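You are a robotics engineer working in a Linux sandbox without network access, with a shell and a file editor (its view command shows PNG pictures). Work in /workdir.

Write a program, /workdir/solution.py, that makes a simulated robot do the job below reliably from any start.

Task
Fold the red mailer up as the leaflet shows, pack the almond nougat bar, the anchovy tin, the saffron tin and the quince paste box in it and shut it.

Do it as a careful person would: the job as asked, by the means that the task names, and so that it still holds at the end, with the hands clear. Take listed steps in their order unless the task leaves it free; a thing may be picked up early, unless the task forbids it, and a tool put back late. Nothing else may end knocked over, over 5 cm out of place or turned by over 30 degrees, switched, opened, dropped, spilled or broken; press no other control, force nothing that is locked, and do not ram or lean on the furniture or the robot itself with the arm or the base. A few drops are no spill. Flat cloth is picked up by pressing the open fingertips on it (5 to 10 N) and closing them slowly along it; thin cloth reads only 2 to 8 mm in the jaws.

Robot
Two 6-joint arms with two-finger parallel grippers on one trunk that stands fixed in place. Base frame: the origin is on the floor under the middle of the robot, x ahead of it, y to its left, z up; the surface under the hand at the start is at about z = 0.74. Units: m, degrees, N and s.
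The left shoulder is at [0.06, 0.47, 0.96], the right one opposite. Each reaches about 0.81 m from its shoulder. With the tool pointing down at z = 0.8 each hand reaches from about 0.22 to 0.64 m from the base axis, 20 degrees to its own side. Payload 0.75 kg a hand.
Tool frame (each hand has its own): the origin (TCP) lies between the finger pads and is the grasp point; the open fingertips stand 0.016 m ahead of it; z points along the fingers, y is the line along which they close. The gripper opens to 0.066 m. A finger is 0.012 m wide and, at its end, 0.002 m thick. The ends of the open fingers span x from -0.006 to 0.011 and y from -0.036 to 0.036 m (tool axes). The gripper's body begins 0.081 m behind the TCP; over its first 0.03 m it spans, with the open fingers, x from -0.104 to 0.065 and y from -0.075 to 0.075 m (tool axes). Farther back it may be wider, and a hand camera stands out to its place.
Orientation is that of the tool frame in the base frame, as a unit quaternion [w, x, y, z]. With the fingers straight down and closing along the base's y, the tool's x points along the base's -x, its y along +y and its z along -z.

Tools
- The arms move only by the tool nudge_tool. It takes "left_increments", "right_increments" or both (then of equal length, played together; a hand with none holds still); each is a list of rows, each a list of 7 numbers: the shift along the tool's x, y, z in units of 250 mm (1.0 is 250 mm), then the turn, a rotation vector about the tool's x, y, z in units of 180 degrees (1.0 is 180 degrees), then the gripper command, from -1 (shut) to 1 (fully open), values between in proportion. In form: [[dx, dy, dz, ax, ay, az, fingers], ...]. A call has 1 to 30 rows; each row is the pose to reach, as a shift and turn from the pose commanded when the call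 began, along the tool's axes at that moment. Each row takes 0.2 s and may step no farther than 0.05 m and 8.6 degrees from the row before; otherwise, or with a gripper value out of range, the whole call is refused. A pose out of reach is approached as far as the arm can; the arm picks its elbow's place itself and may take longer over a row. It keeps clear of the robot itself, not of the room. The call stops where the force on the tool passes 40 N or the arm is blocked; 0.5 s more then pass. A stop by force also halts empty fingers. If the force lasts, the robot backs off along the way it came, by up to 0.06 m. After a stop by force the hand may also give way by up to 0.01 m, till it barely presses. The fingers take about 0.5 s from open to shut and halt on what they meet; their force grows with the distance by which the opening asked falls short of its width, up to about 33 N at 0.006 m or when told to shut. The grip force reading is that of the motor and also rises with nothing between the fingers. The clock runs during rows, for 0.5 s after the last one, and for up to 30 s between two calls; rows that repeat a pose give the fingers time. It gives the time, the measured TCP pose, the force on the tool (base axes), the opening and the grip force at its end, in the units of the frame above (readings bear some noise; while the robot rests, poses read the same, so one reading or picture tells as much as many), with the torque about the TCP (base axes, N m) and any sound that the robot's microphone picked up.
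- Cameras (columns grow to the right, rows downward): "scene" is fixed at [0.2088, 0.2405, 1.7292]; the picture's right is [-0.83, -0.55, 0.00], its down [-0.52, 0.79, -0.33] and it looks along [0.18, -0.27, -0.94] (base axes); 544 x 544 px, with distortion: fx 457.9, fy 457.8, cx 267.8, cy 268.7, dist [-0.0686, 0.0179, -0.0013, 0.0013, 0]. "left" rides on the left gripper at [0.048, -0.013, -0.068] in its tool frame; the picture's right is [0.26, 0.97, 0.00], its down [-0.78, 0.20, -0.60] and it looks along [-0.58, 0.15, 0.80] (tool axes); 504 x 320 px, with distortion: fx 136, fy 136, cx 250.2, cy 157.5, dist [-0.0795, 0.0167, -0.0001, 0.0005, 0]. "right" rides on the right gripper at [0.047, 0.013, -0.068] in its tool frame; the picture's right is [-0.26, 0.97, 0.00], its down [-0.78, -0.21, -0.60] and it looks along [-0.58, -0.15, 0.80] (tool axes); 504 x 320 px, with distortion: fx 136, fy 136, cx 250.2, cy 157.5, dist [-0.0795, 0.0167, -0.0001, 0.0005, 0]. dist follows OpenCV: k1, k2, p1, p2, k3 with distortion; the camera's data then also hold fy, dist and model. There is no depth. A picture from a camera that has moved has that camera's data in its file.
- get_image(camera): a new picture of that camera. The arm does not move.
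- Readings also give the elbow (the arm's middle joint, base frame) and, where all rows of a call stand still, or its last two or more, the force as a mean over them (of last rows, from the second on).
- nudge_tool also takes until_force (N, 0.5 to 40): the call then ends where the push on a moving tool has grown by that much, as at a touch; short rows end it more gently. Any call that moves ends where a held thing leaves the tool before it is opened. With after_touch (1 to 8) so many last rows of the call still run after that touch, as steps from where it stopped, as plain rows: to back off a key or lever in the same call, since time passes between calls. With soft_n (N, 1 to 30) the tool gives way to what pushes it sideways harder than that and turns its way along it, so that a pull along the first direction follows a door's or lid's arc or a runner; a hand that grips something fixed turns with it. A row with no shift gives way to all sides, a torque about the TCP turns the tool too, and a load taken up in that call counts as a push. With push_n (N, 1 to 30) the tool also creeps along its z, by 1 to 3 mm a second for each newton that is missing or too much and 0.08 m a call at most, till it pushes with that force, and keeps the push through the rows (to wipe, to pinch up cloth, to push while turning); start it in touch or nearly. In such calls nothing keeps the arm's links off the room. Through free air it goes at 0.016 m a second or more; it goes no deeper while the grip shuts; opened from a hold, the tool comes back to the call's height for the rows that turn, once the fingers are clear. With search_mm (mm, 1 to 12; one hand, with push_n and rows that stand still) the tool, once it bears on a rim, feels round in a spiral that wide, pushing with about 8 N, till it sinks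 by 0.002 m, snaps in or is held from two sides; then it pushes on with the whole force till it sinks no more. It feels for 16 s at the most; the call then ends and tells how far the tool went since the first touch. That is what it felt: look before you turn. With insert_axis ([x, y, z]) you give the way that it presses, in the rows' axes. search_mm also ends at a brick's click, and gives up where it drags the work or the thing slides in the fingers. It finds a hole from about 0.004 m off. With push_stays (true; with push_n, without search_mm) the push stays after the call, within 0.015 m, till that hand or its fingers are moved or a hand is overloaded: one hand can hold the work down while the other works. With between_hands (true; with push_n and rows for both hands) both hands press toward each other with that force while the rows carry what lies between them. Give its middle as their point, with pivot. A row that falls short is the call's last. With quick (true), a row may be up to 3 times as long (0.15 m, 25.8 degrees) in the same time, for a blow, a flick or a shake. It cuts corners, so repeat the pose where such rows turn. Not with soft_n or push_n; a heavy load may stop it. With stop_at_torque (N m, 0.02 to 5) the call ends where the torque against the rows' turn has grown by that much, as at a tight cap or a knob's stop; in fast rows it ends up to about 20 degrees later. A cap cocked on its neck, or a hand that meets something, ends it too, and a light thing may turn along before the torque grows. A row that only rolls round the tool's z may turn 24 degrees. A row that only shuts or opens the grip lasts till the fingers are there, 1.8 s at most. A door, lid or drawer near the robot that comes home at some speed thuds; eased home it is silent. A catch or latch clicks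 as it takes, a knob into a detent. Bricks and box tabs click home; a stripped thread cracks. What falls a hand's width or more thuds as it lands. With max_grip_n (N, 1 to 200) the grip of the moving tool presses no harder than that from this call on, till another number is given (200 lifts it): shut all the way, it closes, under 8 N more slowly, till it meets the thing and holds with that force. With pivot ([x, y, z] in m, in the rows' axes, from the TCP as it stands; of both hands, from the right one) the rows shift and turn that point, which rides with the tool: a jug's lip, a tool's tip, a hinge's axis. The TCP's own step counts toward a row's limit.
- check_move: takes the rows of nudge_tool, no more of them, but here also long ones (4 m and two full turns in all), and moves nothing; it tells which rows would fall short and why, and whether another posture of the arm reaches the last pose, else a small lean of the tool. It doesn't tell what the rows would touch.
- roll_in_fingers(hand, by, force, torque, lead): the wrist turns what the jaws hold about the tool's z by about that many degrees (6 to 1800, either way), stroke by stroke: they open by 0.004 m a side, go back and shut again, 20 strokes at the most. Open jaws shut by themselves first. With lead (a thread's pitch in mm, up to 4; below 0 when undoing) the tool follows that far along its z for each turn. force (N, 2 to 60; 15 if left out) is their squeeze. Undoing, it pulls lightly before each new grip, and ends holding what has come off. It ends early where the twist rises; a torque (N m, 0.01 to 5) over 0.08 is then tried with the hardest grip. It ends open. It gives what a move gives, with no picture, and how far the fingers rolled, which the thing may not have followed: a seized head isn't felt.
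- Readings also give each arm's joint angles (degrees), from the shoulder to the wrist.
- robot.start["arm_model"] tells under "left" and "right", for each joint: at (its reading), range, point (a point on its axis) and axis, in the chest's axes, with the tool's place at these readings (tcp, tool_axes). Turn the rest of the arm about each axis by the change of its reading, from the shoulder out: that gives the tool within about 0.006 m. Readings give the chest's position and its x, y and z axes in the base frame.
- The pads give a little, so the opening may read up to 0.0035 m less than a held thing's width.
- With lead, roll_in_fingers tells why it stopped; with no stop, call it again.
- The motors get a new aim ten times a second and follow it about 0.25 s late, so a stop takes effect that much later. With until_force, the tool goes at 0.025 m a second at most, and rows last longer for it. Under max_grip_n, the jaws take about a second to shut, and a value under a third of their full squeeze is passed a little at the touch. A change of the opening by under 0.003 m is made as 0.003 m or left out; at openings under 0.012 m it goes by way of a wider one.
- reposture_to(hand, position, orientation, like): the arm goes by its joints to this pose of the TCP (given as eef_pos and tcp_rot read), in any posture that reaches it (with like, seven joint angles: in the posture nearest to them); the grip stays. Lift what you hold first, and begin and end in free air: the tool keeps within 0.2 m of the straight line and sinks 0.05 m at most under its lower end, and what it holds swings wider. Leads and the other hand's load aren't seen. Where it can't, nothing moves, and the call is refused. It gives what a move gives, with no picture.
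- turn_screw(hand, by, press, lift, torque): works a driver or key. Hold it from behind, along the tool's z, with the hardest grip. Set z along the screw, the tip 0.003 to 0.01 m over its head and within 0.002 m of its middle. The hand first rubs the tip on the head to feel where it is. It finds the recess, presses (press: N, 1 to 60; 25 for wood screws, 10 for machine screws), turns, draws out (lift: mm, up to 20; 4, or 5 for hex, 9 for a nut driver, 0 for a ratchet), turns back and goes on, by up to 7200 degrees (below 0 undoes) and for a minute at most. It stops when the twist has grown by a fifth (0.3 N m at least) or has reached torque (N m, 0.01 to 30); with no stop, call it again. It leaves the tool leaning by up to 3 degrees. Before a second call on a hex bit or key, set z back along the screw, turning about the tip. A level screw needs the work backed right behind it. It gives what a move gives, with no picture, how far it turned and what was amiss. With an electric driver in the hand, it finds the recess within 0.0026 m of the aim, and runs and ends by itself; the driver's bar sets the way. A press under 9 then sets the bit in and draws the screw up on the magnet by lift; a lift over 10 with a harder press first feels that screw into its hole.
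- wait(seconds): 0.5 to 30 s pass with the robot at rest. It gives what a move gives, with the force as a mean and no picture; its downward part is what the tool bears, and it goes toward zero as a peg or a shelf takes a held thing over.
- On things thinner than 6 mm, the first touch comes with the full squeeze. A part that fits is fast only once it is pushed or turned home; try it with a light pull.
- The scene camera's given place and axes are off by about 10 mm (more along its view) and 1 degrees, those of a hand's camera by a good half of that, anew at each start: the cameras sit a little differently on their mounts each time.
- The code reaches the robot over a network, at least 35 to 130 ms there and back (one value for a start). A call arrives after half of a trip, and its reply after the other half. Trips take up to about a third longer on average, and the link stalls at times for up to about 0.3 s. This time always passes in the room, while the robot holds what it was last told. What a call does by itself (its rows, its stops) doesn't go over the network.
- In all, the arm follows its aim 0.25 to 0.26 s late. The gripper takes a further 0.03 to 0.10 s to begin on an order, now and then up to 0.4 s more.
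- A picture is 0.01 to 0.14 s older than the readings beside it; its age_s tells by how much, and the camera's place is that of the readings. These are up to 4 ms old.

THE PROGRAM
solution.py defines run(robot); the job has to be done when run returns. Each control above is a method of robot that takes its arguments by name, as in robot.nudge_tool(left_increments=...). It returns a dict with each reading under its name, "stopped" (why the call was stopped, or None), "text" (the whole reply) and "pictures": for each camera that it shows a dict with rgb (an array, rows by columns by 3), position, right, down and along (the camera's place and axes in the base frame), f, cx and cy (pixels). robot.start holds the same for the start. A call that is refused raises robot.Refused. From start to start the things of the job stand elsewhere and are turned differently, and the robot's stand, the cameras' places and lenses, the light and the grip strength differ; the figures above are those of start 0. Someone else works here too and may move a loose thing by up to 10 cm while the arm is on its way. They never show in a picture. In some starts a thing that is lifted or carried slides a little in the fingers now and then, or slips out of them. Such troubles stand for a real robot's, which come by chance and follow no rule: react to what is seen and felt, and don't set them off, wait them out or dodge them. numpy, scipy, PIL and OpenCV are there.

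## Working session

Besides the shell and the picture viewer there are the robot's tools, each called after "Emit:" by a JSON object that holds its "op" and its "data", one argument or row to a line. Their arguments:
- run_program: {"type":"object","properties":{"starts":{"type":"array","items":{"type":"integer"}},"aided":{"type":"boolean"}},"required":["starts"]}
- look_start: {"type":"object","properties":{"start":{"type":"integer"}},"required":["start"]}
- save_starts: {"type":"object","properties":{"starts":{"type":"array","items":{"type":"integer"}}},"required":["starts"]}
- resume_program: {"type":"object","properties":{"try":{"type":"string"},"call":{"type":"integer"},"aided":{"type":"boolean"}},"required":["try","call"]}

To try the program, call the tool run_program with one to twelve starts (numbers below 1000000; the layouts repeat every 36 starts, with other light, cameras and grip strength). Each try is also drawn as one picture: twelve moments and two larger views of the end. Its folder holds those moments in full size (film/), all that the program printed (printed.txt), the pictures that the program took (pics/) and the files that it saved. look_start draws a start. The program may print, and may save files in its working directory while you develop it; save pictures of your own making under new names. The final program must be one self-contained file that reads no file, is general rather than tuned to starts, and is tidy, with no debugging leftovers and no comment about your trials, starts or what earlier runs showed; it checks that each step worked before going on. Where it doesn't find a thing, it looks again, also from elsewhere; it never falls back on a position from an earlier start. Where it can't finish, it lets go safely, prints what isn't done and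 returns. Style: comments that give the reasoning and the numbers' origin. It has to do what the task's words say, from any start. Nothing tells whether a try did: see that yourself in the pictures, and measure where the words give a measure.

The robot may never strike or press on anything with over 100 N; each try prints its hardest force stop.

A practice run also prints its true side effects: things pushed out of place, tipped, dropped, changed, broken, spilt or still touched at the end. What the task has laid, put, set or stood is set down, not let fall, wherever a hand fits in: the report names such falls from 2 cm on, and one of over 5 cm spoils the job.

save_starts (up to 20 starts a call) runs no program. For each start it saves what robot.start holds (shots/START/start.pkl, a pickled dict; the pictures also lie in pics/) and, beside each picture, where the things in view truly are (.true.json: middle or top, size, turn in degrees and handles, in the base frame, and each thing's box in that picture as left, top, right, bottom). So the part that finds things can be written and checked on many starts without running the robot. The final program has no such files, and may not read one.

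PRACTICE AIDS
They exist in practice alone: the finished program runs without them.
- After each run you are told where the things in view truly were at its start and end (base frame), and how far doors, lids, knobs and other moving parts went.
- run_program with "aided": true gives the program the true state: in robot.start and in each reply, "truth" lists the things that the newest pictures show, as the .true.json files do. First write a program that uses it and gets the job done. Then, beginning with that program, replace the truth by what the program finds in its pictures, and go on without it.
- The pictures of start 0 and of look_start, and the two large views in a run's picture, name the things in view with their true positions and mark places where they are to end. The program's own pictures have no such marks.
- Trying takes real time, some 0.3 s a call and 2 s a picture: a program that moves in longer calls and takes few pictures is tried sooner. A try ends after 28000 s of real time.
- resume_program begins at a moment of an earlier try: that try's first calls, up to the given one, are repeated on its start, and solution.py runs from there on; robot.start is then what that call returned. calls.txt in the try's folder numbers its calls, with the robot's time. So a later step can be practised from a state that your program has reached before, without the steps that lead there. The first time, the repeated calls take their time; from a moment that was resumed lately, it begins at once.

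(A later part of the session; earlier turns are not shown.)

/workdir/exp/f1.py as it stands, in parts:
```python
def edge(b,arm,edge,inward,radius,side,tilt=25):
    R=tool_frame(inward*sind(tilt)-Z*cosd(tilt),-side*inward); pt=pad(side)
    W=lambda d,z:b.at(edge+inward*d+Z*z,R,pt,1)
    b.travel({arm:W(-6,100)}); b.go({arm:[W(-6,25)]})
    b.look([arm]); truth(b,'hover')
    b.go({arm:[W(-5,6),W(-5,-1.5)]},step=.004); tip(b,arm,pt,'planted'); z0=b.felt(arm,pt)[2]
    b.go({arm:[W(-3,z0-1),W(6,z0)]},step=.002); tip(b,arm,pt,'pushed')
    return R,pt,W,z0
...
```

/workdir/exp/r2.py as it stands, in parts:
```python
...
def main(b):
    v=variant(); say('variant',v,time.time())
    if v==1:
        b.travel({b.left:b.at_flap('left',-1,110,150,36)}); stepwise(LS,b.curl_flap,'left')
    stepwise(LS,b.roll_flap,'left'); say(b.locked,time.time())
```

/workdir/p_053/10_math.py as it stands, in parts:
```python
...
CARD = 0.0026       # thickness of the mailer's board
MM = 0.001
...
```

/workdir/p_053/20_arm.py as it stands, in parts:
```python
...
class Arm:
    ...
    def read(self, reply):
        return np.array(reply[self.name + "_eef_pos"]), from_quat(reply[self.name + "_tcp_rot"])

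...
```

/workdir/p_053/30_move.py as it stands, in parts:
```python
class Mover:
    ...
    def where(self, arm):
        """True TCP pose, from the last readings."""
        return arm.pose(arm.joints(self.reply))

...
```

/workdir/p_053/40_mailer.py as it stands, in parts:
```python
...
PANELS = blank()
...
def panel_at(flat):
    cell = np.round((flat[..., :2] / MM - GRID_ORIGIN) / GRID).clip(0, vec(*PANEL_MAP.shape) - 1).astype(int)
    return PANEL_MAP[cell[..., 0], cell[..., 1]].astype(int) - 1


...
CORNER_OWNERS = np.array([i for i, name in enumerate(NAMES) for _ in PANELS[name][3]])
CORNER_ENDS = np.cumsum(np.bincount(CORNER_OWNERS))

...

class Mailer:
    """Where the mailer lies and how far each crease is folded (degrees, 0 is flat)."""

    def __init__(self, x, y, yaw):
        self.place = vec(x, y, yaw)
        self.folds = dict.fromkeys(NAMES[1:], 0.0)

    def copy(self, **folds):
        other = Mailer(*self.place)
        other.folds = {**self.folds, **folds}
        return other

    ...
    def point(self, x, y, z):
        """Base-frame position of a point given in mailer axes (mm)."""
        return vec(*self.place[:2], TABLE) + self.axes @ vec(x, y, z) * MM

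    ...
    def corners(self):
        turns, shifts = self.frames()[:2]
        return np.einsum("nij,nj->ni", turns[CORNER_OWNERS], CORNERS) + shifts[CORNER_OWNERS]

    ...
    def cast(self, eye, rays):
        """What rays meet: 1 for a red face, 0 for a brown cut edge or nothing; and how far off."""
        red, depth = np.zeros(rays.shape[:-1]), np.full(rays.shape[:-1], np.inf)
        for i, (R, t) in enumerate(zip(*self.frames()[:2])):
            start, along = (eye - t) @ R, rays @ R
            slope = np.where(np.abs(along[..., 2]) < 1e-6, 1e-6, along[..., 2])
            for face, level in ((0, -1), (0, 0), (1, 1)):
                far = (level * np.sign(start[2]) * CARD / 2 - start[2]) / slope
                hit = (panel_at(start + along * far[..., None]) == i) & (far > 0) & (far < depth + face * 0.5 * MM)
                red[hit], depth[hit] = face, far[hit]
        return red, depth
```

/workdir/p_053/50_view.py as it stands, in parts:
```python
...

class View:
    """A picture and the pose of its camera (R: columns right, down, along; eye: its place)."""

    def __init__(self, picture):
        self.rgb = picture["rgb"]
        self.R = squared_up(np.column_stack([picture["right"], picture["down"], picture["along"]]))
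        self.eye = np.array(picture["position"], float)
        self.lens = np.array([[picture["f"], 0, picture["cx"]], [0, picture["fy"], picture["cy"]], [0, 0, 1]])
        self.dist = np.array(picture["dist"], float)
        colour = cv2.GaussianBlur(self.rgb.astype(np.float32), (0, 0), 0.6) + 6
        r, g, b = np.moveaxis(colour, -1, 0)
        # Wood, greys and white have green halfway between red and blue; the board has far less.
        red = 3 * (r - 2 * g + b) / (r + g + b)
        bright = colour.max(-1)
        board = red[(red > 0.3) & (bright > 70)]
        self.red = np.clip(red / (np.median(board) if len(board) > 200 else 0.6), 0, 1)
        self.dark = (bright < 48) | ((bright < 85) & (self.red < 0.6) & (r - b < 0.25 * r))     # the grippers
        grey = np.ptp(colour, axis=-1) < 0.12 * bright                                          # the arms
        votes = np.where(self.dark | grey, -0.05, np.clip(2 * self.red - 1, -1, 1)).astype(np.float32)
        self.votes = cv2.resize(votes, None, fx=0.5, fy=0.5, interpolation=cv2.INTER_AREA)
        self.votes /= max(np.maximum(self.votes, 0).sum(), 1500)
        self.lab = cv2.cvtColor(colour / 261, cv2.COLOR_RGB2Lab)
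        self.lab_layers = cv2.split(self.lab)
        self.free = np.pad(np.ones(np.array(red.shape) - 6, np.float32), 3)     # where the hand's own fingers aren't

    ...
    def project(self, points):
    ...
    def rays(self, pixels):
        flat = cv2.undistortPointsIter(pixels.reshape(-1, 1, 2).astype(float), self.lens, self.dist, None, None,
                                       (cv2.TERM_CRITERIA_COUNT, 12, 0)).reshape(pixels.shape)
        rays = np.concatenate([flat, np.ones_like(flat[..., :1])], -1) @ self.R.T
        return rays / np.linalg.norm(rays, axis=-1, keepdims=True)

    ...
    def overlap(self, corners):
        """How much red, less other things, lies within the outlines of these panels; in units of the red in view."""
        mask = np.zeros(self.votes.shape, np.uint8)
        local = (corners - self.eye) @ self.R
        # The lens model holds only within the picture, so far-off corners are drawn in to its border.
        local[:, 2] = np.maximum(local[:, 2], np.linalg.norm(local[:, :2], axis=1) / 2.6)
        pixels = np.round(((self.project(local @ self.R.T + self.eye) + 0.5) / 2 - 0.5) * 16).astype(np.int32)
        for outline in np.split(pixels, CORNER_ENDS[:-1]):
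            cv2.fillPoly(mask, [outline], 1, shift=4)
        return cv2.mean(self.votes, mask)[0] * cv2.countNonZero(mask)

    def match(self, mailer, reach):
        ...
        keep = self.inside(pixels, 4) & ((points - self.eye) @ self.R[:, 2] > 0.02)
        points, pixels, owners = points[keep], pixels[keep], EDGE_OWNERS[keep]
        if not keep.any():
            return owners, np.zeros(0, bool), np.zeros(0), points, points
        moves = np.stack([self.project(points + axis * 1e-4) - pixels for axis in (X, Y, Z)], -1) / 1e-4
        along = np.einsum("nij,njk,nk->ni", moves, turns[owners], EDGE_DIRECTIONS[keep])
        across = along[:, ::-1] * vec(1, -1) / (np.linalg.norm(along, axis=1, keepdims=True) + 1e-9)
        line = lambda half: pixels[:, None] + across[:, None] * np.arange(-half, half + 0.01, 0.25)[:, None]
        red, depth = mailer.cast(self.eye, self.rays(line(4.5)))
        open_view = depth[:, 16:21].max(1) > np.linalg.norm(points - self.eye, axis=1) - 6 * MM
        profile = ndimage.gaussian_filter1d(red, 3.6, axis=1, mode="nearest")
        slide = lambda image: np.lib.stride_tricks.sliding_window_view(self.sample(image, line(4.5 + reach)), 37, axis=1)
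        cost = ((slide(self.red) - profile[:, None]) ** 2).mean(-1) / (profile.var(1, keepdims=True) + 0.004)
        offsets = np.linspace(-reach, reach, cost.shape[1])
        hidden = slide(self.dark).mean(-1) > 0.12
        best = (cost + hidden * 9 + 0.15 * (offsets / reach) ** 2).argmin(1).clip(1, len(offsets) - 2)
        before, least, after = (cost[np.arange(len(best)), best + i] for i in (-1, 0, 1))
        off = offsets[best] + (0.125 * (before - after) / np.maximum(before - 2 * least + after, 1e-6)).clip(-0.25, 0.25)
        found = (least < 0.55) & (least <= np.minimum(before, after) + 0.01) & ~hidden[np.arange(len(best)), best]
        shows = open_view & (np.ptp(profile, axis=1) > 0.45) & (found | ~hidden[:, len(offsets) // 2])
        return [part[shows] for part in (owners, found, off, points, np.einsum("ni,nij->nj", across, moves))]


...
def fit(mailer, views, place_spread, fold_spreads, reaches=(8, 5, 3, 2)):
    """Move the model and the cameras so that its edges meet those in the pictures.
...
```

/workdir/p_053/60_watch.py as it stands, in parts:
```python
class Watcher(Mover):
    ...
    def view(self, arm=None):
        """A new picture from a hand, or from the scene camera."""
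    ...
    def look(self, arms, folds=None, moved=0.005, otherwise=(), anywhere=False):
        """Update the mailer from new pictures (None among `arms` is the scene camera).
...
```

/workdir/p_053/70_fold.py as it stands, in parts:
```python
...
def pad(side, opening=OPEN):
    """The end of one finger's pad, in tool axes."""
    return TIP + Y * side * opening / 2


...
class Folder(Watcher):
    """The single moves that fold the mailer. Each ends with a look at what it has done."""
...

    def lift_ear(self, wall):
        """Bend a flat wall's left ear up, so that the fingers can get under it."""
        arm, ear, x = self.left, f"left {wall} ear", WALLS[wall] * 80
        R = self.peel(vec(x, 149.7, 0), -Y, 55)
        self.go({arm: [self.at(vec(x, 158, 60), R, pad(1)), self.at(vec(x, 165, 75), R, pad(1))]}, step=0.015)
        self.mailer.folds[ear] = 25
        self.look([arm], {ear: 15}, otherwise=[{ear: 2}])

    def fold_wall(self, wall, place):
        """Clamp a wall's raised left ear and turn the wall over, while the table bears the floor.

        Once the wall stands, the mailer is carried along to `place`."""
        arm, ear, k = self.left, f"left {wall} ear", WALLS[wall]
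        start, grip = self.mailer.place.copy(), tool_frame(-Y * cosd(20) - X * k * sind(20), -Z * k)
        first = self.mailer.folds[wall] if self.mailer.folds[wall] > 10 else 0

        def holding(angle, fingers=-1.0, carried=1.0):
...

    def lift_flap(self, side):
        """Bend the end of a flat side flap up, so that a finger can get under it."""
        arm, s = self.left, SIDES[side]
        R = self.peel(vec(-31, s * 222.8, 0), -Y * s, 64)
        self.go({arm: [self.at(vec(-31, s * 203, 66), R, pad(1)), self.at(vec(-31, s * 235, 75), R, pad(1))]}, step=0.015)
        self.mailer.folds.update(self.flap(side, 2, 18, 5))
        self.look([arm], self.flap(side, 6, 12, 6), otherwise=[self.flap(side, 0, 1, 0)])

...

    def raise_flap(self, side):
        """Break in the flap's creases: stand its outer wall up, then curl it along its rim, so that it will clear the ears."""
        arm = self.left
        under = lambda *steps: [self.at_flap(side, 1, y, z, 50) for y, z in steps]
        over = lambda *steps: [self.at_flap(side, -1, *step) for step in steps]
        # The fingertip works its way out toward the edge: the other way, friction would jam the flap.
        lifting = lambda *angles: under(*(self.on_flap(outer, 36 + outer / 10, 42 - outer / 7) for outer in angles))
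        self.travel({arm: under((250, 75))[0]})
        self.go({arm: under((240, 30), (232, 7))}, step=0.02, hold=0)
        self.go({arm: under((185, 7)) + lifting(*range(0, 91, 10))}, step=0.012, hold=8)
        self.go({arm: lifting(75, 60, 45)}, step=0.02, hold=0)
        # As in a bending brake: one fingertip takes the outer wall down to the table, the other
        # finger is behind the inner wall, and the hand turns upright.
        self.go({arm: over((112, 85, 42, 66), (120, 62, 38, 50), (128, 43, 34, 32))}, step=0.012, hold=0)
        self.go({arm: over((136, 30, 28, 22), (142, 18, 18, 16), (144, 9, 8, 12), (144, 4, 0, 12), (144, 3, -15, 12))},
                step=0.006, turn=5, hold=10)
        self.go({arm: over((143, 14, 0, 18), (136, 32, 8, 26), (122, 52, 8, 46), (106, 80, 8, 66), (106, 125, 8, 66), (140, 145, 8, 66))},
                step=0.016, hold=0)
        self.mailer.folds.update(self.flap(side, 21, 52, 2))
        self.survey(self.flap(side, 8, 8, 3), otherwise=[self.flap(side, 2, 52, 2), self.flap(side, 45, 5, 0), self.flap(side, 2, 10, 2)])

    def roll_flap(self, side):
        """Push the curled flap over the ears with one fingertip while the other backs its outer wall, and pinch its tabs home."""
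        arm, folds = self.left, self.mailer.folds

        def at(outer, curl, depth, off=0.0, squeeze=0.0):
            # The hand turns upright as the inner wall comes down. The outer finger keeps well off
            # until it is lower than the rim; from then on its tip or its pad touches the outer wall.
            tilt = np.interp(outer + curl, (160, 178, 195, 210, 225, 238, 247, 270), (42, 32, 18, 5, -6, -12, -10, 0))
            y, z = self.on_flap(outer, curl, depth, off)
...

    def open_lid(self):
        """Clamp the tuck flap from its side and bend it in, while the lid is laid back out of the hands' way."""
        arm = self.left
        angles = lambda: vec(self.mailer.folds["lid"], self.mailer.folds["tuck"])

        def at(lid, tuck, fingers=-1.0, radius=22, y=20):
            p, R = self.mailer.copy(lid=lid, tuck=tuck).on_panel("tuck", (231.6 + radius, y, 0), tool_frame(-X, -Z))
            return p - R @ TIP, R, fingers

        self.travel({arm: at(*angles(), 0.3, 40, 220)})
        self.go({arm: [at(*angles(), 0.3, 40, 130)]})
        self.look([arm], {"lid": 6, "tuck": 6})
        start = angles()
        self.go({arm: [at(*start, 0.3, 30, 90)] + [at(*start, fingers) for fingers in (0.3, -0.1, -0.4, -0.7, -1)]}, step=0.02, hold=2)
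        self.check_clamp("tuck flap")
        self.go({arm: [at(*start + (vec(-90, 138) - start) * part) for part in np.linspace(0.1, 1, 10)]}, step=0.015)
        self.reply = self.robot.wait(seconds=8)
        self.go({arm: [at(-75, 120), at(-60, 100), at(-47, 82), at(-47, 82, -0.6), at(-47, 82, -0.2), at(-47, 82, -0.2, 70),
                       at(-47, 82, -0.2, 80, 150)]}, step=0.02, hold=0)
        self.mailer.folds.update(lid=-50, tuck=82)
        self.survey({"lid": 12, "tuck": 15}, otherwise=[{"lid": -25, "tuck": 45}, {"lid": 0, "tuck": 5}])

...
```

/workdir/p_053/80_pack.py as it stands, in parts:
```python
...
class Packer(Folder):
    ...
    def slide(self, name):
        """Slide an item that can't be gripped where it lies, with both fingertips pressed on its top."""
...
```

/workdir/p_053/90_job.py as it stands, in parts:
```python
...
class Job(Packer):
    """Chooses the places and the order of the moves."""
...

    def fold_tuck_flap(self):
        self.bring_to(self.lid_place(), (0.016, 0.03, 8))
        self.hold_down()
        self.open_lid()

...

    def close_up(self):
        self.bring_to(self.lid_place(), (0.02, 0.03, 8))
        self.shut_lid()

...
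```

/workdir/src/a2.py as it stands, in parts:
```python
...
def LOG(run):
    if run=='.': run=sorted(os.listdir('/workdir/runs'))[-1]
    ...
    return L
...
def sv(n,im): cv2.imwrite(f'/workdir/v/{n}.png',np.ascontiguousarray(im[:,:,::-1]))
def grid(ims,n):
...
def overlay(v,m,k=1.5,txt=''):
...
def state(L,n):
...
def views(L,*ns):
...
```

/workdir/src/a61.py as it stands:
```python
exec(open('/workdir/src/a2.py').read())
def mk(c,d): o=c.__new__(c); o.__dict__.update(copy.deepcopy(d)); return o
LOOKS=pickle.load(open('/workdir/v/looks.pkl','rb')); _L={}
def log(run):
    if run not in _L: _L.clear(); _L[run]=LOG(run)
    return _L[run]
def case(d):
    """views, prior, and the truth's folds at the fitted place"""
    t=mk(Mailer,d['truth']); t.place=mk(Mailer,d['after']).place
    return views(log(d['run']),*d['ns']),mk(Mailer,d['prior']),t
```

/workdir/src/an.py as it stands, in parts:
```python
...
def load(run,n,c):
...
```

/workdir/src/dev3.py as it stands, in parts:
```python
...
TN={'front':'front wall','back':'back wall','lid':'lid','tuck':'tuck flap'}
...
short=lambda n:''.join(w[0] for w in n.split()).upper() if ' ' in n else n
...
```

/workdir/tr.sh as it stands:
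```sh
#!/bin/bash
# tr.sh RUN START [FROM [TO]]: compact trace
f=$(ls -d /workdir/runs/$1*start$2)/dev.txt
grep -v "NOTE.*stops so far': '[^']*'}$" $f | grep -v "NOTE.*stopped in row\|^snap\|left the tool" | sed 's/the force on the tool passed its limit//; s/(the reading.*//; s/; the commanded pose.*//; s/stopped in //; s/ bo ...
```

```bash
cd /workdir && cat > src/a62.py <<'EOF'
# replay every look of the logged runs through the present code
exec(open('/workdir/src/a61.py').read())
fl=Folder.flap
def args(d,prior,fixed):
    who,step,sub=d['who'],d['step'],d['sub']; w=step.split()
    side=w[1] if len(w)>1 else ''
    if who=='lift_ear': e=f'left {w[1]} ear'; return 'lift_ear',{e:15},.005,[{e:2}]
    if who=='lift_flap': return 'lift_flap',fl(side,6,12,6),.005,[fl(side,0,1,0)]
    if who=='open_lid': return 'pre_open',{'lid':6,'tuck':6},.005,[]
    if who!='survey': return who,None,.005 if who=='drag' else .003,[]
    if w[0]=='recover': return 'recover',{n:8 for n in prior.folds},.015,[]
    if sub=='drag':
        if w[0]=='fold_in' and prior.folds[' '.join(w[1:])]==90 and ' '.join(w[1:]) not in fixed: sub=''
        elif w[0]=='fold_tuck_flap' and prior.folds['lid']==-50: sub=''
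        elif w[0]=='close_up' and prior.folds['lid']==90: sub=''
        else: return 'dragged',None,.015,[]
    if sub=='fold_wall': e=f'left {w[1]} ear'; return 'wall',{w[1]:8,e:10,f'right {w[1]} ear':8},.015,[{w[1]:a,e:20} for a in(60,35,5)]
    if w[0]=='fold_in':
        p=' '.join(w[1:]); wall=PANELS[p][0]; return 'wing' if wall=='lid' else 'ear',{p:12,wall:8 if wall=='lid' else 5},.005,[{p:a} for a in(62,35,5)]
    if sub in('raise_flap','curl_flap'): return 'raise',fl(side,8,8,3),.005,[fl(side,2,52,2),fl(side,45,5,0),fl(side,2,10,2)]
    if sub=='roll_flap': return 'roll',fl(side,8,10,10),.005,[fl(side,90,80,99.5),fl(side,50,45,60),fl(side,45,50,10),fl(side,21,52,2)]
    if w[0]=='fold_tuck_flap': return 'open',{'lid':12,'tuck':15},.005,[{'lid':-25,'tuck':45},{'lid':0,'tuck':5}]
    if w[0]=='close_up': return 'shut',{'lid':6,'tuck':6},.012,[{'lid':a,'tuck':85} for a in(70,45,20,-5,-30)]
    return 'other',None,.005,[]
def replay(i):
    d=LOOKS[i]; vs,prior,t=case(d); kind,folds,moved,oth=args(d,prior,d['fixed'])
    b=Job.__new__(Job); b.mailer=prior.copy(); b.fixed=d['fixed']; it=iter(vs); b.view=lambda arm=None: next(it); t0=time.process_time()
    try: b.look([None]*len(vs),folds,moved,oth,anywhere=d['who']=='survey')
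    except Failed as e: pass
    tm=mk(Mailer,d['truth'])
    return dict(i=i,kind=kind,keys=[k for k in folds or {} if k not in d['fixed']],fit=b.mailer.folds,place=b.mailer.place,truth=tm.folds,tplace=tm.place,ag=b.agreement,cpu=time.process_time()-t0,run=d['run'],n=d['ns'][-1])
def kind_of(d): return args(d,mk(Mailer,d['prior']),d['fixed'])[0]
def report(res,limit=12):
    from collections import defaultdict
    by=defaultdict(list)
    for r in res: by[r['kind']].append(r)
    for kind,rs in by.items():
        errs=defaultdict(list)
        for r in rs:
            for k in r['keys'] if kind!='recover' else []: errs[k.split()[-1] if 'ear' not in k or kind!='wall' else k.split()[0]+' ear'].append(r['fit'][k]-r['truth'][k])
        print(f"{kind} n={len(rs)} ag {np.percentile([r['ag'] for r in rs],[0,10,50])} cpu {np.mean([r['cpu'] for r in rs]):.1f}",'; '.join(f'{k} {np.median(v):.0f} |{np.percentile(np.abs(v),80):.0f} {np.abs(v).max():.0f}|' for k,v in errs.items()))
        for r in rs:
            bad=[f"{short(k)} {r['truth'][k]:.0f}/{r['fit'][k]:.0f}" for k in r['keys'] if abs(r['fit'][k]-r['truth'][k])>limit and not('rim' in k or 'inner' in k)]
            if bad and kind!='recover': print('    ',r['i'],r['run'],r['n'],*bad)
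if __name__=='__main__' and len(sys.argv)>1:
    from multiprocessing import Pool
    cv2.setNumThreads(1)
    idx=[i for i,d in enumerate(LOOKS) if sys.argv[2]=='all' or kind_of(d) in sys.argv[2].split(',')]
    with Pool(2) as P: res=P.map(replay,idx,chunksize=20)
    pickle.dump(res,open(f'/workdir/v/{sys.argv[1]}.pkl','wb')); report(res)
EOF
export OMP_NUM_THREADS=1 OPENBLAS_NUM_THREADS=1; time python3 src/a62.py old lift_ear,lift_flap,wall,ear,wing,raise,roll,open,shut
```

```text
lift_ear n=58 ag [0.61 0.69 0.8 ] cpu 0.4 ear -0 |1 2|
wall n=56 ag [0.75 0.81 0.88] cpu 2.4 back 0 |1 1|; left ear -0 |2 19|; right ear -9 |13 16|; front 1 |1 3|
     229 045_start49 79 RBE 1/-12
     285 046_start102 79 RBE 1/-14
     289 046_start102 116 LFE 4/19
     302 046_start72 79 RBE 0/-12
     336 046_start78 79 RBE 0/-15
     355 046_start79 127 RBE 1/-13
     372 046_start82 79 RBE 0/-12
     393 046_start85 116 LFE 2/20 RFE 1/-12
     427 046_start90 116 RFE 1/-11
     444 046_start97 103 RBE 0/-14
     461 053_start108 80 RBE 0/-16
     499 053_start110 79 RBE 0/-13
     537 053_start114 79 RBE -26/-13
     586 053_start115 92 RBE 0/-13
     626 053_start118 79 RBE 1/-12
     639 053_start121 79 LBE 1/19 RBE 1/-13
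     688 053_start123 91 RBE 1/-14
     692 053_start123 128 RFE -12/1
     714 053_start126 86 RBE 1/-12
     737 053_start133 103 RBE 0/-14
     780 053_start135 115 RBE -25/-13
ear n=83 ag [0.43 0.71 0.81] cpu 1.3 ear -1 |2 97|; back -7 |8 10|; front -8 |9 12|
     468 053_start108 147 LFE 93/-1
     544 053_start114 146 front 101/88
     633 053_start118 146 LFE 94/-1
     634 053_start118 158 LFE 96/-1
     635 053_start118 170 LFE 97/-1
lift_flap n=46 ag [0.59 0.66 0.74] cpu 0.5 outer -1 |4 7|; rim 2 |7 9|; inner 2 |3 9|
raise n=45 ag [0.59 0.67 0.76] cpu 2.1 outer -1 |21 46|; rim 3 |8 45|; inner -0 |4 69|
     38 045_start38 168 LO 46/31
     99 045_start42 322 RO 0/45
     167 045_start43 400 RO 91/45
     252 045_start49 268 RO 0/46
     472 053_start108 183 LO -0/23
     481 053_start108 265 RO 0/19
     509 053_start110 170 LO -0/22
     518 053_start110 252 RO 0/18
     556 053_start114 252 RO -0/17
     596 053_start115 183 LO -0/23
     607 053_start115 285 RO 0/21
     649 053_start121 170 LO 1/22
     658 053_start121 250 RO 0/19
     698 053_start123 182 LO -0/20
     707 053_start123 262 RO -0/18
     724 053_start126 177 LO -0/22
     747 053_start133 194 LO -0/21
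     758 053_start133 306 RO 0/23
     790 053_start135 206 LO -0/20
     801 053_start135 297 RO -0/22
roll n=67 ag [0.6  0.63 0.7 ] cpu 2.8 outer -1 |2 25|; rim -31 |39 50|; inner 0 |42 78|
     708 053_start123 276 RO 90/67
     709 053_start123 295 RO 90/68
     710 053_start123 314 RO 90/65
wing n=26 ag [0.69 0.72 0.77] cpu 2.0 wing 1 |2 61|; lid 1 |3 6|
     259 045_start49 350 LW 6/67
open n=8 ag [0.67 0.69 0.72] cpu 2.5 lid 0 |1 1|; tuck 1 |3 4|
shut n=7 ag [0.64 0.64 0.67] cpu 3.5 lid 0 |3 38|; tuck 1 |4 12|
     682 053_start121 491 lid 91/53
real	5m50.720s
user	11m29.665s
sys	0m0.653s
```

```bash
cd /workdir && python3 - <<'EOF'
import re
def sub(f,a,b):
    s=open(f).read(); assert s.count(a)==1,(f,a,s.count(a)); open(f,'w').write(s.replace(a,b))
sub('src/a60.py',"cams=[","fresh={k for k,v in TN.items() if 'red mailer '+v in by[n]['T'] and by[n]['T']['red mailer '+v] is not by[max(ns[0]-1,L[0]['n'])]['T'].get('red mailer '+v)},cams=[")
sub('src/a62.py',"keys=[k for k in folds or {} if k not in d['fixed']]","keys=[k for k in folds or {} if k not in d['fixed'] and k in d['fresh']]")
f='p/40_mailer.py'
sub(f,'''        """What rays meet: 1 for a red face, 0 for a brown cut edge or nothing; and how far off."""
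        red, depth = np.zeros(rays.shape[:-1]), np.full(rays.shape[:-1], np.inf)
''','''        """What rays meet: 1 for a red face, 0 for a brown cut edge or nothing; how light it is; and how far off."""
        red, light, depth = np.zeros(rays.shape[:-1]), np.ones(rays.shape[:-1]), np.full(rays.shape[:-1], np.inf)
''')
sub(f,'''                red[hit], depth[hit] = face, far[hit]
        return red, depth
''','''                red[hit], light[hit], depth[hit] = face, lit(R[2, 2] * np.sign(start[2])) if face else 1, far[hit]
        return red, light, depth
''')
sub(f,'''class Mailer:
''','''def lit(up):
    """How light a face is whose normal has this upward part: light comes from above."""
    return np.clip(1.2 * up, 0, 1)


class Mailer:
''')
f='p/50_view.py'
sub(f,'''        self.dark = (bright < 48) | ((bright < 85) & (self.red < 0.6) & (r - b < 0.25 * r))     # the grippers
        grey = np.ptp(colour, axis=-1) < 0.12 * bright                                          # the arms
        votes = np.where(self.dark | grey, -0.05, np.clip(2 * self.red - 1, -1, 1)).astype(np.float32)
        self.votes = cv2.resize(votes, None, fx=0.5, fy=0.5, interpolation=cv2.INTER_AREA)
        self.votes /= max(np.maximum(self.votes, 0).sum(), 1500)
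''','''        self.dark = ((bright < 48) & (r - g < 18)) | ((bright < 85) & (self.red < 0.6) & (r - b < 0.25 * r))   # the grippers
        grey = np.ptp(colour, axis=-1) < 0.12 * bright                                                         # the arms
        # An upright face is half as bright as one that looks up.
        self.light = np.clip(2 * r / np.percentile(np.append(r[self.red > 0.8], 200), 95) - 1, -0.3, 1)
        votes = np.where(self.dark | grey, -0.05, np.clip(2 * self.red - 1, -1, 1))
        votes = np.dstack([votes, SHADE * np.maximum(votes, 0) * np.clip(2 * self.light - 1, -1, 1)]).astype(np.float32)
        self.votes = cv2.resize(votes, None, fx=0.5, fy=0.5, interpolation=cv2.INTER_AREA)
        self.votes /= max(np.maximum(self.votes[..., 0], 0).sum(), 1500)
''')
sub(f,'''        """How much red, less other things, lies within the outlines of these panels; in units of the red in view."""
        mask = np.zeros(self.votes.shape, np.uint8)
''','''        """How much red, less other things, lies within the outlines of these panels, and how well
        their light and shade agree; in units of the red in view."""
        drawing = np.zeros_like(self.votes)
''')
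sub(f,'''        for outline in np.split(pixels, CORNER_ENDS[:-1]):
            cv2.fillPoly(mask, [outline], 1, shift=4)
        return cv2.mean(self.votes, mask)[0] * cv2.countNonZero(mask)
''','''        middles = np.add.reduceat(corners, CORNER_STARTS) / np.bincount(CORNER_OWNERS)[:, None]
        normals = np.cross(corners[CORNER_STARTS] - middles, corners[CORNER_STARTS + 1] - middles)
        up = normals[:, 2] / np.linalg.norm(normals, axis=1) * np.sign(((self.eye - middles) * normals).sum(1))
        outlines, lights = np.split(pixels, CORNER_STARTS[1:]), 2 * lit(up) - 1
        for i in np.argsort(-np.linalg.norm(middles - self.eye, axis=1)):
            cv2.fillPoly(drawing, [outlines[i]], (1, float(lights[i])), shift=4)
        return float(np.vdot(drawing, self.votes))
''')
sub(f,'''        red, depth = mailer.cast(self.eye, self.rays(line(4.5)))
''','''        red, light, depth = mailer.cast(self.eye, self.rays(line(4.5)))
''')
sub(f,'''        profile = ndimage.gaussian_filter1d(red, 3.6, axis=1, mode="nearest")
''','''        profile, shade = (ndimage.gaussian_filter1d(part, 3.6, axis=1, mode="nearest") for part in (red, light))
''')
sub(f,'''        cost = ((slide(self.red) - profile[:, None]) ** 2).mean(-1) / (profile.var(1, keepdims=True) + 0.004)
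''','''        # Where there is board on both sides, the step from light to shade counts too. Its size varies with the lamps.
        stepped = np.isfinite(depth).all(1) & (np.abs(shade[:, 0] - shade[:, -1]) > 0.4)
        shade, seen = (shade - shade.mean(1, keepdims=True))[:, None], slide(self.light)
        seen = seen - seen.mean(-1, keepdims=True)
        gain = ((seen * shade).mean(-1) / (shade.var(-1) + 1e-6)).clip(0.5, 1.6)
        cost = ((slide(self.red) - profile[:, None]) ** 2).mean(-1) + stepped[:, None] * ((seen / gain[..., None] - shade) ** 2).mean(-1)
        cost /= profile.var(1, keepdims=True) + stepped[:, None] * shade.var(-1) + 0.004
''')
sub(f,"shows = open_view & (np.ptp(profile, axis=1) > 0.45) &","shows = open_view & (stepped | (np.ptp(profile, axis=1) > 0.45)) &")
sub(f,"class View:","SHADE = 0.5\n\n\nclass View:")
sub('p/40_mailer.py',"CORNER_ENDS = np.cumsum(np.bincount(CORNER_OWNERS))","CORNER_STARTS = np.flatnonzero(np.diff(CORNER_OWNERS, prepend=-1))")
EOF
grep -n "CORNER_ENDS\|\.cast(\|\.votes" p/*.py src/*.py dry.py | cut -c1-120; export OMP_NUM_THREADS=1 OPENBLAS_NUM_THREADS=1; python3 src/a60.py >/dev/null; cat > /tmp/t.py <<'EOF'
__name__='x'
exec(open('/workdir/src/a62.py').read())
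ims=[]
for i in(468,633,708,682,259,639):
    r=replay(i); print(i,r['kind'],round(r['ag'],2),round(r['cpu'],1),[f"{short(k)} {r['truth'][k]:.0f}/{r['fit'][k]:.0f}" for k in r['keys']])
    vs,_,_=case(LOOKS[i]); m=Mailer(*r['place']).copy(**r['fit'])
    for v in vs:
        u=(v.project(m.point(0,20,40))*2).round().astype(int); ims.append(np.pad(overlay(v,m,2),((160,160),(160,160),(0,0)))[u[1]:u[1]+320,u[0]:u[0]+320])
sv('a',grid(ims,4))
EOF
python3 /tmp/t.py
```

```text
p/50_view.py:30:        self.votes = cv2.resize(votes, None, fx=0.5, fy=0.5, interpolation=cv2.INTER_AREA)
p/50_view.py:31:        self.votes /= max(np.maximum(self.votes[..., 0], 0).sum(), 1500)
p/50_view.py:72:        drawing = np.zeros_like(self.votes)
p/50_view.py:83:        return float(np.vdot(drawing, self.votes))
p/50_view.py:102:        red, light, depth = mailer.cast(self.eye, self.rays(line(4.5)))
468 ear 0.75 1.2 ['LFE 93/93']
633 ear 0.76 4.2 ['LFE 94/92']
708 roll 0.73 5.3 ['RO 90/89', 'RR 80/77']
682 shut 0.69 1.0 ['lid 91/90', 'tuck 89/90']
259 wing 0.82 3.8 ['LW 6/9', 'lid 2/3']
639 wall 0.83 4.0 ['back 88/88', 'LBE 1/3']
```

View /workdir/v/a.png

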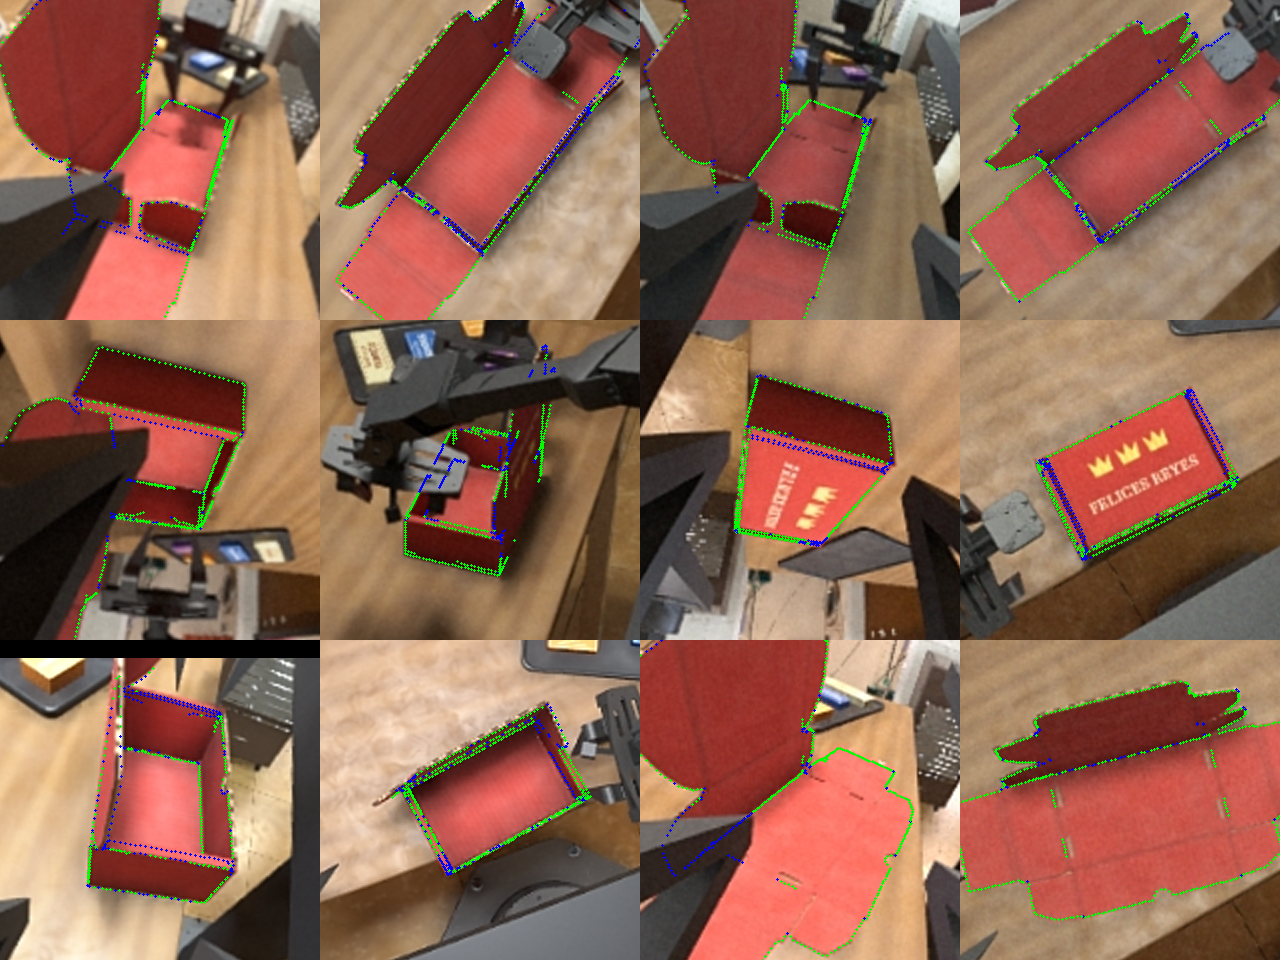

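```bash
cd /workdir && cat > src/ed.py <<'EOF'
def sub(f,a,b):
    f='/workdir/'+f; s=open(f).read(); assert s.count(a)==1,(f,a[:60],s.count(a)); open(f,'w').write(s.replace(a,b))
EOF
python3 - <<'EOF'
exec(open('/workdir/src/ed.py').read())
sub('p/40_mailer.py','''            for face, level in ((0, -1), (0, 0), (1, 1)):
                far = (level * np.sign(start[2]) * CARD / 2 - start[2]) / slope
                hit = (panel_at(start + along * far[..., None]) == i) & (far > 0) & (far < depth + face * 0.5 * MM)
                red[hit], light[hit], depth[hit] = face, lit(R[2, 2] * np.sign(start[2])) if face else 1, far[hit]
''','''            fars = [(level * np.sign(start[2]) * CARD / 2 - start[2]) / slope for level in (-1, 0, 1)]
            panels = [panel_at(start + along * far[..., None]) for far in fars]
            # A ray that misses the near face but enters the board has met a crease or a cut edge.
            for far, panel, slack in zip(fars, panels, (0, 0, 0.5 * MM)):
                hit = (panel == i) & (far > 0) & (far < depth + slack)
                red[hit], depth[hit] = panels[2][hit] >= 0, far[hit]
                light[hit] = np.where(red[hit], lit(R[2, 2] * np.sign(start[2])), 1)
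''')
sub('p/50_view.py',"hidden = slide(self.dark).mean(-1) > 0.12","hidden = slide(self.dark | (self.free == 0)).mean(-1) > 0.12")
EOF
export OMP_NUM_THREADS=1 OPENBLAS_NUM_THREADS=1; time timeout 575 python3 src/a62.py new lift_ear,lift_flap,wall,ear,wing,raise,roll,open,shut
```

```text
lift_ear n=58 ag [0.72 0.81 0.86] cpu 0.6 ear -0 |1 2|
wall n=56 ag [0.7  0.83 0.9 ] cpu 1.3 back 0 |1 1|; left ear -1 |1 14|; front 1 |1 2|
     630 053_start118 116 LFE 4/18
ear n=83 ag [0.52 0.75 0.83] cpu 1.3 ear 1 |1 2|
lift_flap n=46 ag [0.69 0.74 0.8 ] cpu 0.8 outer -1 |4 6|; rim 2 |8 16|; inner 1 |3 9|
raise n=45 ag [0.63 0.66 0.78] cpu 2.7 outer -1 |3 12|; rim 3 |6 43|; inner -1 |4 69|
roll n=67 ag [0.6  0.67 0.78] cpu 1.9 rim -7 |37 47|; inner 36 |41 47|; outer -0 |1 3|
wing n=26 ag [0.75 0.77 0.85] cpu 2.4 wing 1 |2 7|; lid 1 |3 6|
open n=8 ag [0.78 0.79 0.83] cpu 1.5 
shut n=7 ag [0.62 0.65 0.78] cpu 3.8 lid 1 |3 4|; tuck 1 |3 4|
real	5m24.589s
user	10m20.093s
sys	0m6.001s
```

```bash
cd /workdir && cat > /tmp/t.py <<'EOF'
import pickle
res=pickle.load(open('/workdir/v/new.pkl','rb'))
for r in res:
    if r['kind'] in('roll','raise','lift_flap'):
        ks=[k for k in r['keys']]
        side=ks[0].split()[0] if ks else None
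        if not side: continue
        t=[r['truth'][f'{side} {k}'] for k in('outer','rim','inner')]; f=[r['fit'][f'{side} {k}'] for k in('outer','rim','inner')]
        fresh=[f'{side} {k}' in ks for k in('outer','rim','inner')]
        if any(abs(a-b)>(10 if r['kind']!='lift_flap' else 8) and fr for a,b,fr in zip(t,f,fresh)): print(r['kind'],r['i'],r['run'],r['n'],' '.join(f"{a:.0f}{'' if fr else '?'}/{b:.0f}" for a,b,fr in zip(t,f,fresh)))
EOF
python3 /tmp/t.py | awk '{print $1,$2,$5,$6,$7}' | sort | column -c 200
```

```text
bash: column: command not found
```

```bash
cd /workdir && python3 /tmp/t.py | awk '{print $1,$2,substr($3,1,3),$5,$6,$7}' | sort | paste - - - 
```

```text
lift_flap 12 045 6/2 1/9 1/3	lift_flap 166 045 0/1 6/10 12/4	lift_flap 192 045 7/3 1/9 1/-0
lift_flap 311 046 6/-0 1/12 1/4	lift_flap 345 046 6/3 1/9 1/-1	lift_flap 364 046 6/1 1/9 1/3
lift_flap 432 046 3/-0 6/23 1/5	lift_flap 61 045 7/1 2/11 1/3	lift_flap 63 045 8/4 2/11 1/-0
lift_flap 657 053 0/0 7/13 13/4	lift_flap 723 053 6/1 1/12 1/-0	raise 193 045 45?/30 -2/18 -1/8
raise 200 045 35?/34 39/14 70/9	raise 201 045 35?/32 39/22 70/6	raise 202 045 35?/32 39/25 70/0
raise 24 045 26?/22 31/74 69/7	raise 38 045 46/34 -5/15 -1/2	raise 658 053 0?/21 39/51 15/4
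roll 150 045 90/89 75/59 104?/73	roll 154 045 90/89 78/62 101?/71	roll 169 045 90?/90 82/59 98?/75
roll 18 045 50?/52 2/9 3/-7	roll 196 045 35?/34 40/48 70/59	roll 22 045 51?/50 32/44 71/58
roll 253 045 90/89 79/55 100?/75	roll 296 046 4?/5 45?/10 3/39	roll 298 046 5?/6 46?/11 3/39
roll 313 046 5?/5 46/15 -0/32	roll 314 046 6?/7 46/10 0/37	roll 315 046 5?/7 47/13 -0/33
roll 331 046 0?/1 48/18 0/32	roll 332 046 0?/1 49/12 -0/39	roll 347 046 5/6 46/10 -0/38
roll 348 046 5/8 47/7 0/40	roll 349 046 6/7 47/6 0/43	roll 366 046 4?/8 46?/2 -0/44
roll 367 046 5?/7 47?/9 -0/38	roll 368 046 5?/6 48?/3 -0/45	roll 383 046 0?/4 47/8 -0/39
roll 384 046 0?/4 49/11 -0/37	roll 385 046 0?/5 50/10 -0/38	roll 400 046 0?/2 48/8 -0/41
roll 401 046 0?/2 49/7 0/43	roll 402 046 0?/3 50/5 -0/45	roll 417 046 5?/7 45/2 3/46
roll 418 046 5?/7 46/9 3/39	roll 434 046 2/5 47/8 -0/38	roll 435 046 2/4 48/16 -0/33
roll 436 046 2/5 48/5 -0/44	roll 455 046 4?/7 46/-1 -0/47	roll 456 046 5?/7 46/11 0/36
roll 457 046 4?/7 47/7 -0/40	roll 67 045 46?/43 -1/19 10/-6	roll 68 045 46?/42 -1/19 10/-3
roll 709 053 90/88 78/60 100?/70	roll 710 053 90/88 79/59 100?/71	roll 750 053 90/89 81/59 99/72
roll 90 045 90/89 78/60 102?/71		
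```

```bash
cd /workdir && grep -ho "'heard': '[^']*'" runs/*/dev.txt | sort | uniq -c; ./tr.sh 053 120; cat > /tmp/t.py <<'EOF'
exec(open('/workdir/src/a2.py').read())
L=LOG('053_120'); ims=[]
for e in L:
    if e['kind']=='get_image' and e['n']<40:
        b=state(L,e['n']-1); v=views(L,e['n'])[0]; v.spread=.02,.06
        shown,met,inf=fit(b.mailer.copy(),[v],(0,0,0),{},(22,15,9,5,3,2,2)); m=e['T']['red mailer']
        print(e['n'],e['kw'],shown.sum(),met.sum(),b.mailer.place,m['centre'],m['yaw']+90,getattr(b,'dev_misfit',None))
        ims.append(cv2.resize(overlay(v,b.mailer,1,str(e['n'])),(378,240)))
sv('a',grid(ims,4))
EOF
python3 /tmp/t.py
```

```text
     22 'heard': 'click, click'
#0 settle_in t=0
  FAILED 110 Failed("the flat mailer wasn't found") ['settle_in:925']
#110 finish t=217
RESULT ["everything, because the flat mailer wasn't found"] t 219.8
real 856 cpu 34
5 {'camera': 'left'} 323.0 287.0 [0.26 0.15 3.  ] [0.251, 0.15, 0.741] 2.0 None
7 {'camera': 'left'} 197.0 164.0 [0.26 0.14 3.24] [0.251, 0.15, 0.741] 2.0 (1, np.float64(0.0))
9 {'camera': 'left'} 202.0 162.0 [0.26 0.15 1.96] [0.251, 0.15, 0.741] 2.0 (2, np.float64(0.08))
11 {'camera': 'left'} 274.0 180.0 [0.26 0.15 2.18] [0.251, 0.15, 0.741] 2.0 (3, np.float64(0.29))
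13 {'camera': 'left'} 303.0 195.0 [0.25 0.15 1.85] [0.251, 0.15, 0.741] 2.0 (4, np.float64(0.36))
15 {'camera': 'left'} 254.0 155.0 [0.25 0.15 2.05] [0.251, 0.15, 0.741] 2.0 (5, np.float64(0.5))
17 {'camera': 'left'} 199.0 152.0 [0.25 0.15 2.27] [0.251, 0.15, 0.741] 2.0 (6, np.float64(0.71))
19 {'camera': 'left'} 198.0 130.0 [0.25 0.15 2.27] [0.251, 0.15, 0.741] 2.0 (7, np.float64(0.71))
22 {'camera': 'right'} 345.0 288.0 [0.25 0.15 2.24] [0.251, 0.15, 0.741] 2.0 (8, np.float64(0.73))
24 {'camera': 'right'} 273.0 241.0 [0.25 0.15 2.09] [0.251, 0.15, 0.741] 2.0 (9, np.float64(0.65))
26 {'camera': 'right'} 297.0 240.0 [0.25 0.15 1.96] [0.251, 0.15, 0.741] 2.0 (10, np.float64(0.61))
28 {'camera': 'right'} 86.0 82.0 [0.25 0.15 2.3 ] [0.251, 0.15, 0.741] 2.0 (11, np.float64(0.61))
30 {'camera': 'right'} 208.0 182.0 [0.25 0.15 2.26] [0.251, 0.15, 0.741] 2.0 (12, np.float64(0.58))
32 {'camera': 'right'} 218.0 148.0 [0.25 0.15 2.23] [0.251, 0.15, 0.741] 2.0 (13, np.float64(0.63))
34 {'camera': 'right'} 203.0 126.0 [0.25 0.15 2.28] [0.251, 0.15, 0.741] 2.0 (14, np.float64(0.62))
36 {'camera': 'scene'} 425.0 332.0 [0.25 0.15 1.76] [0.251, 0.15, 0.741] 2.0 (15, np.float64(4.28))
37 {'camera': 'left'} 201.0 175.0 [0.25 0.15 1.76] [0.251, 0.15, 0.741] 2.0 (15, np.float64(4.28))
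38 {'camera': 'right'} 79.0 68.0 [0.25 0.15 1.76] [0.251, 0.15, 0.741] 2.0 (15, np.float64(4.28))
```

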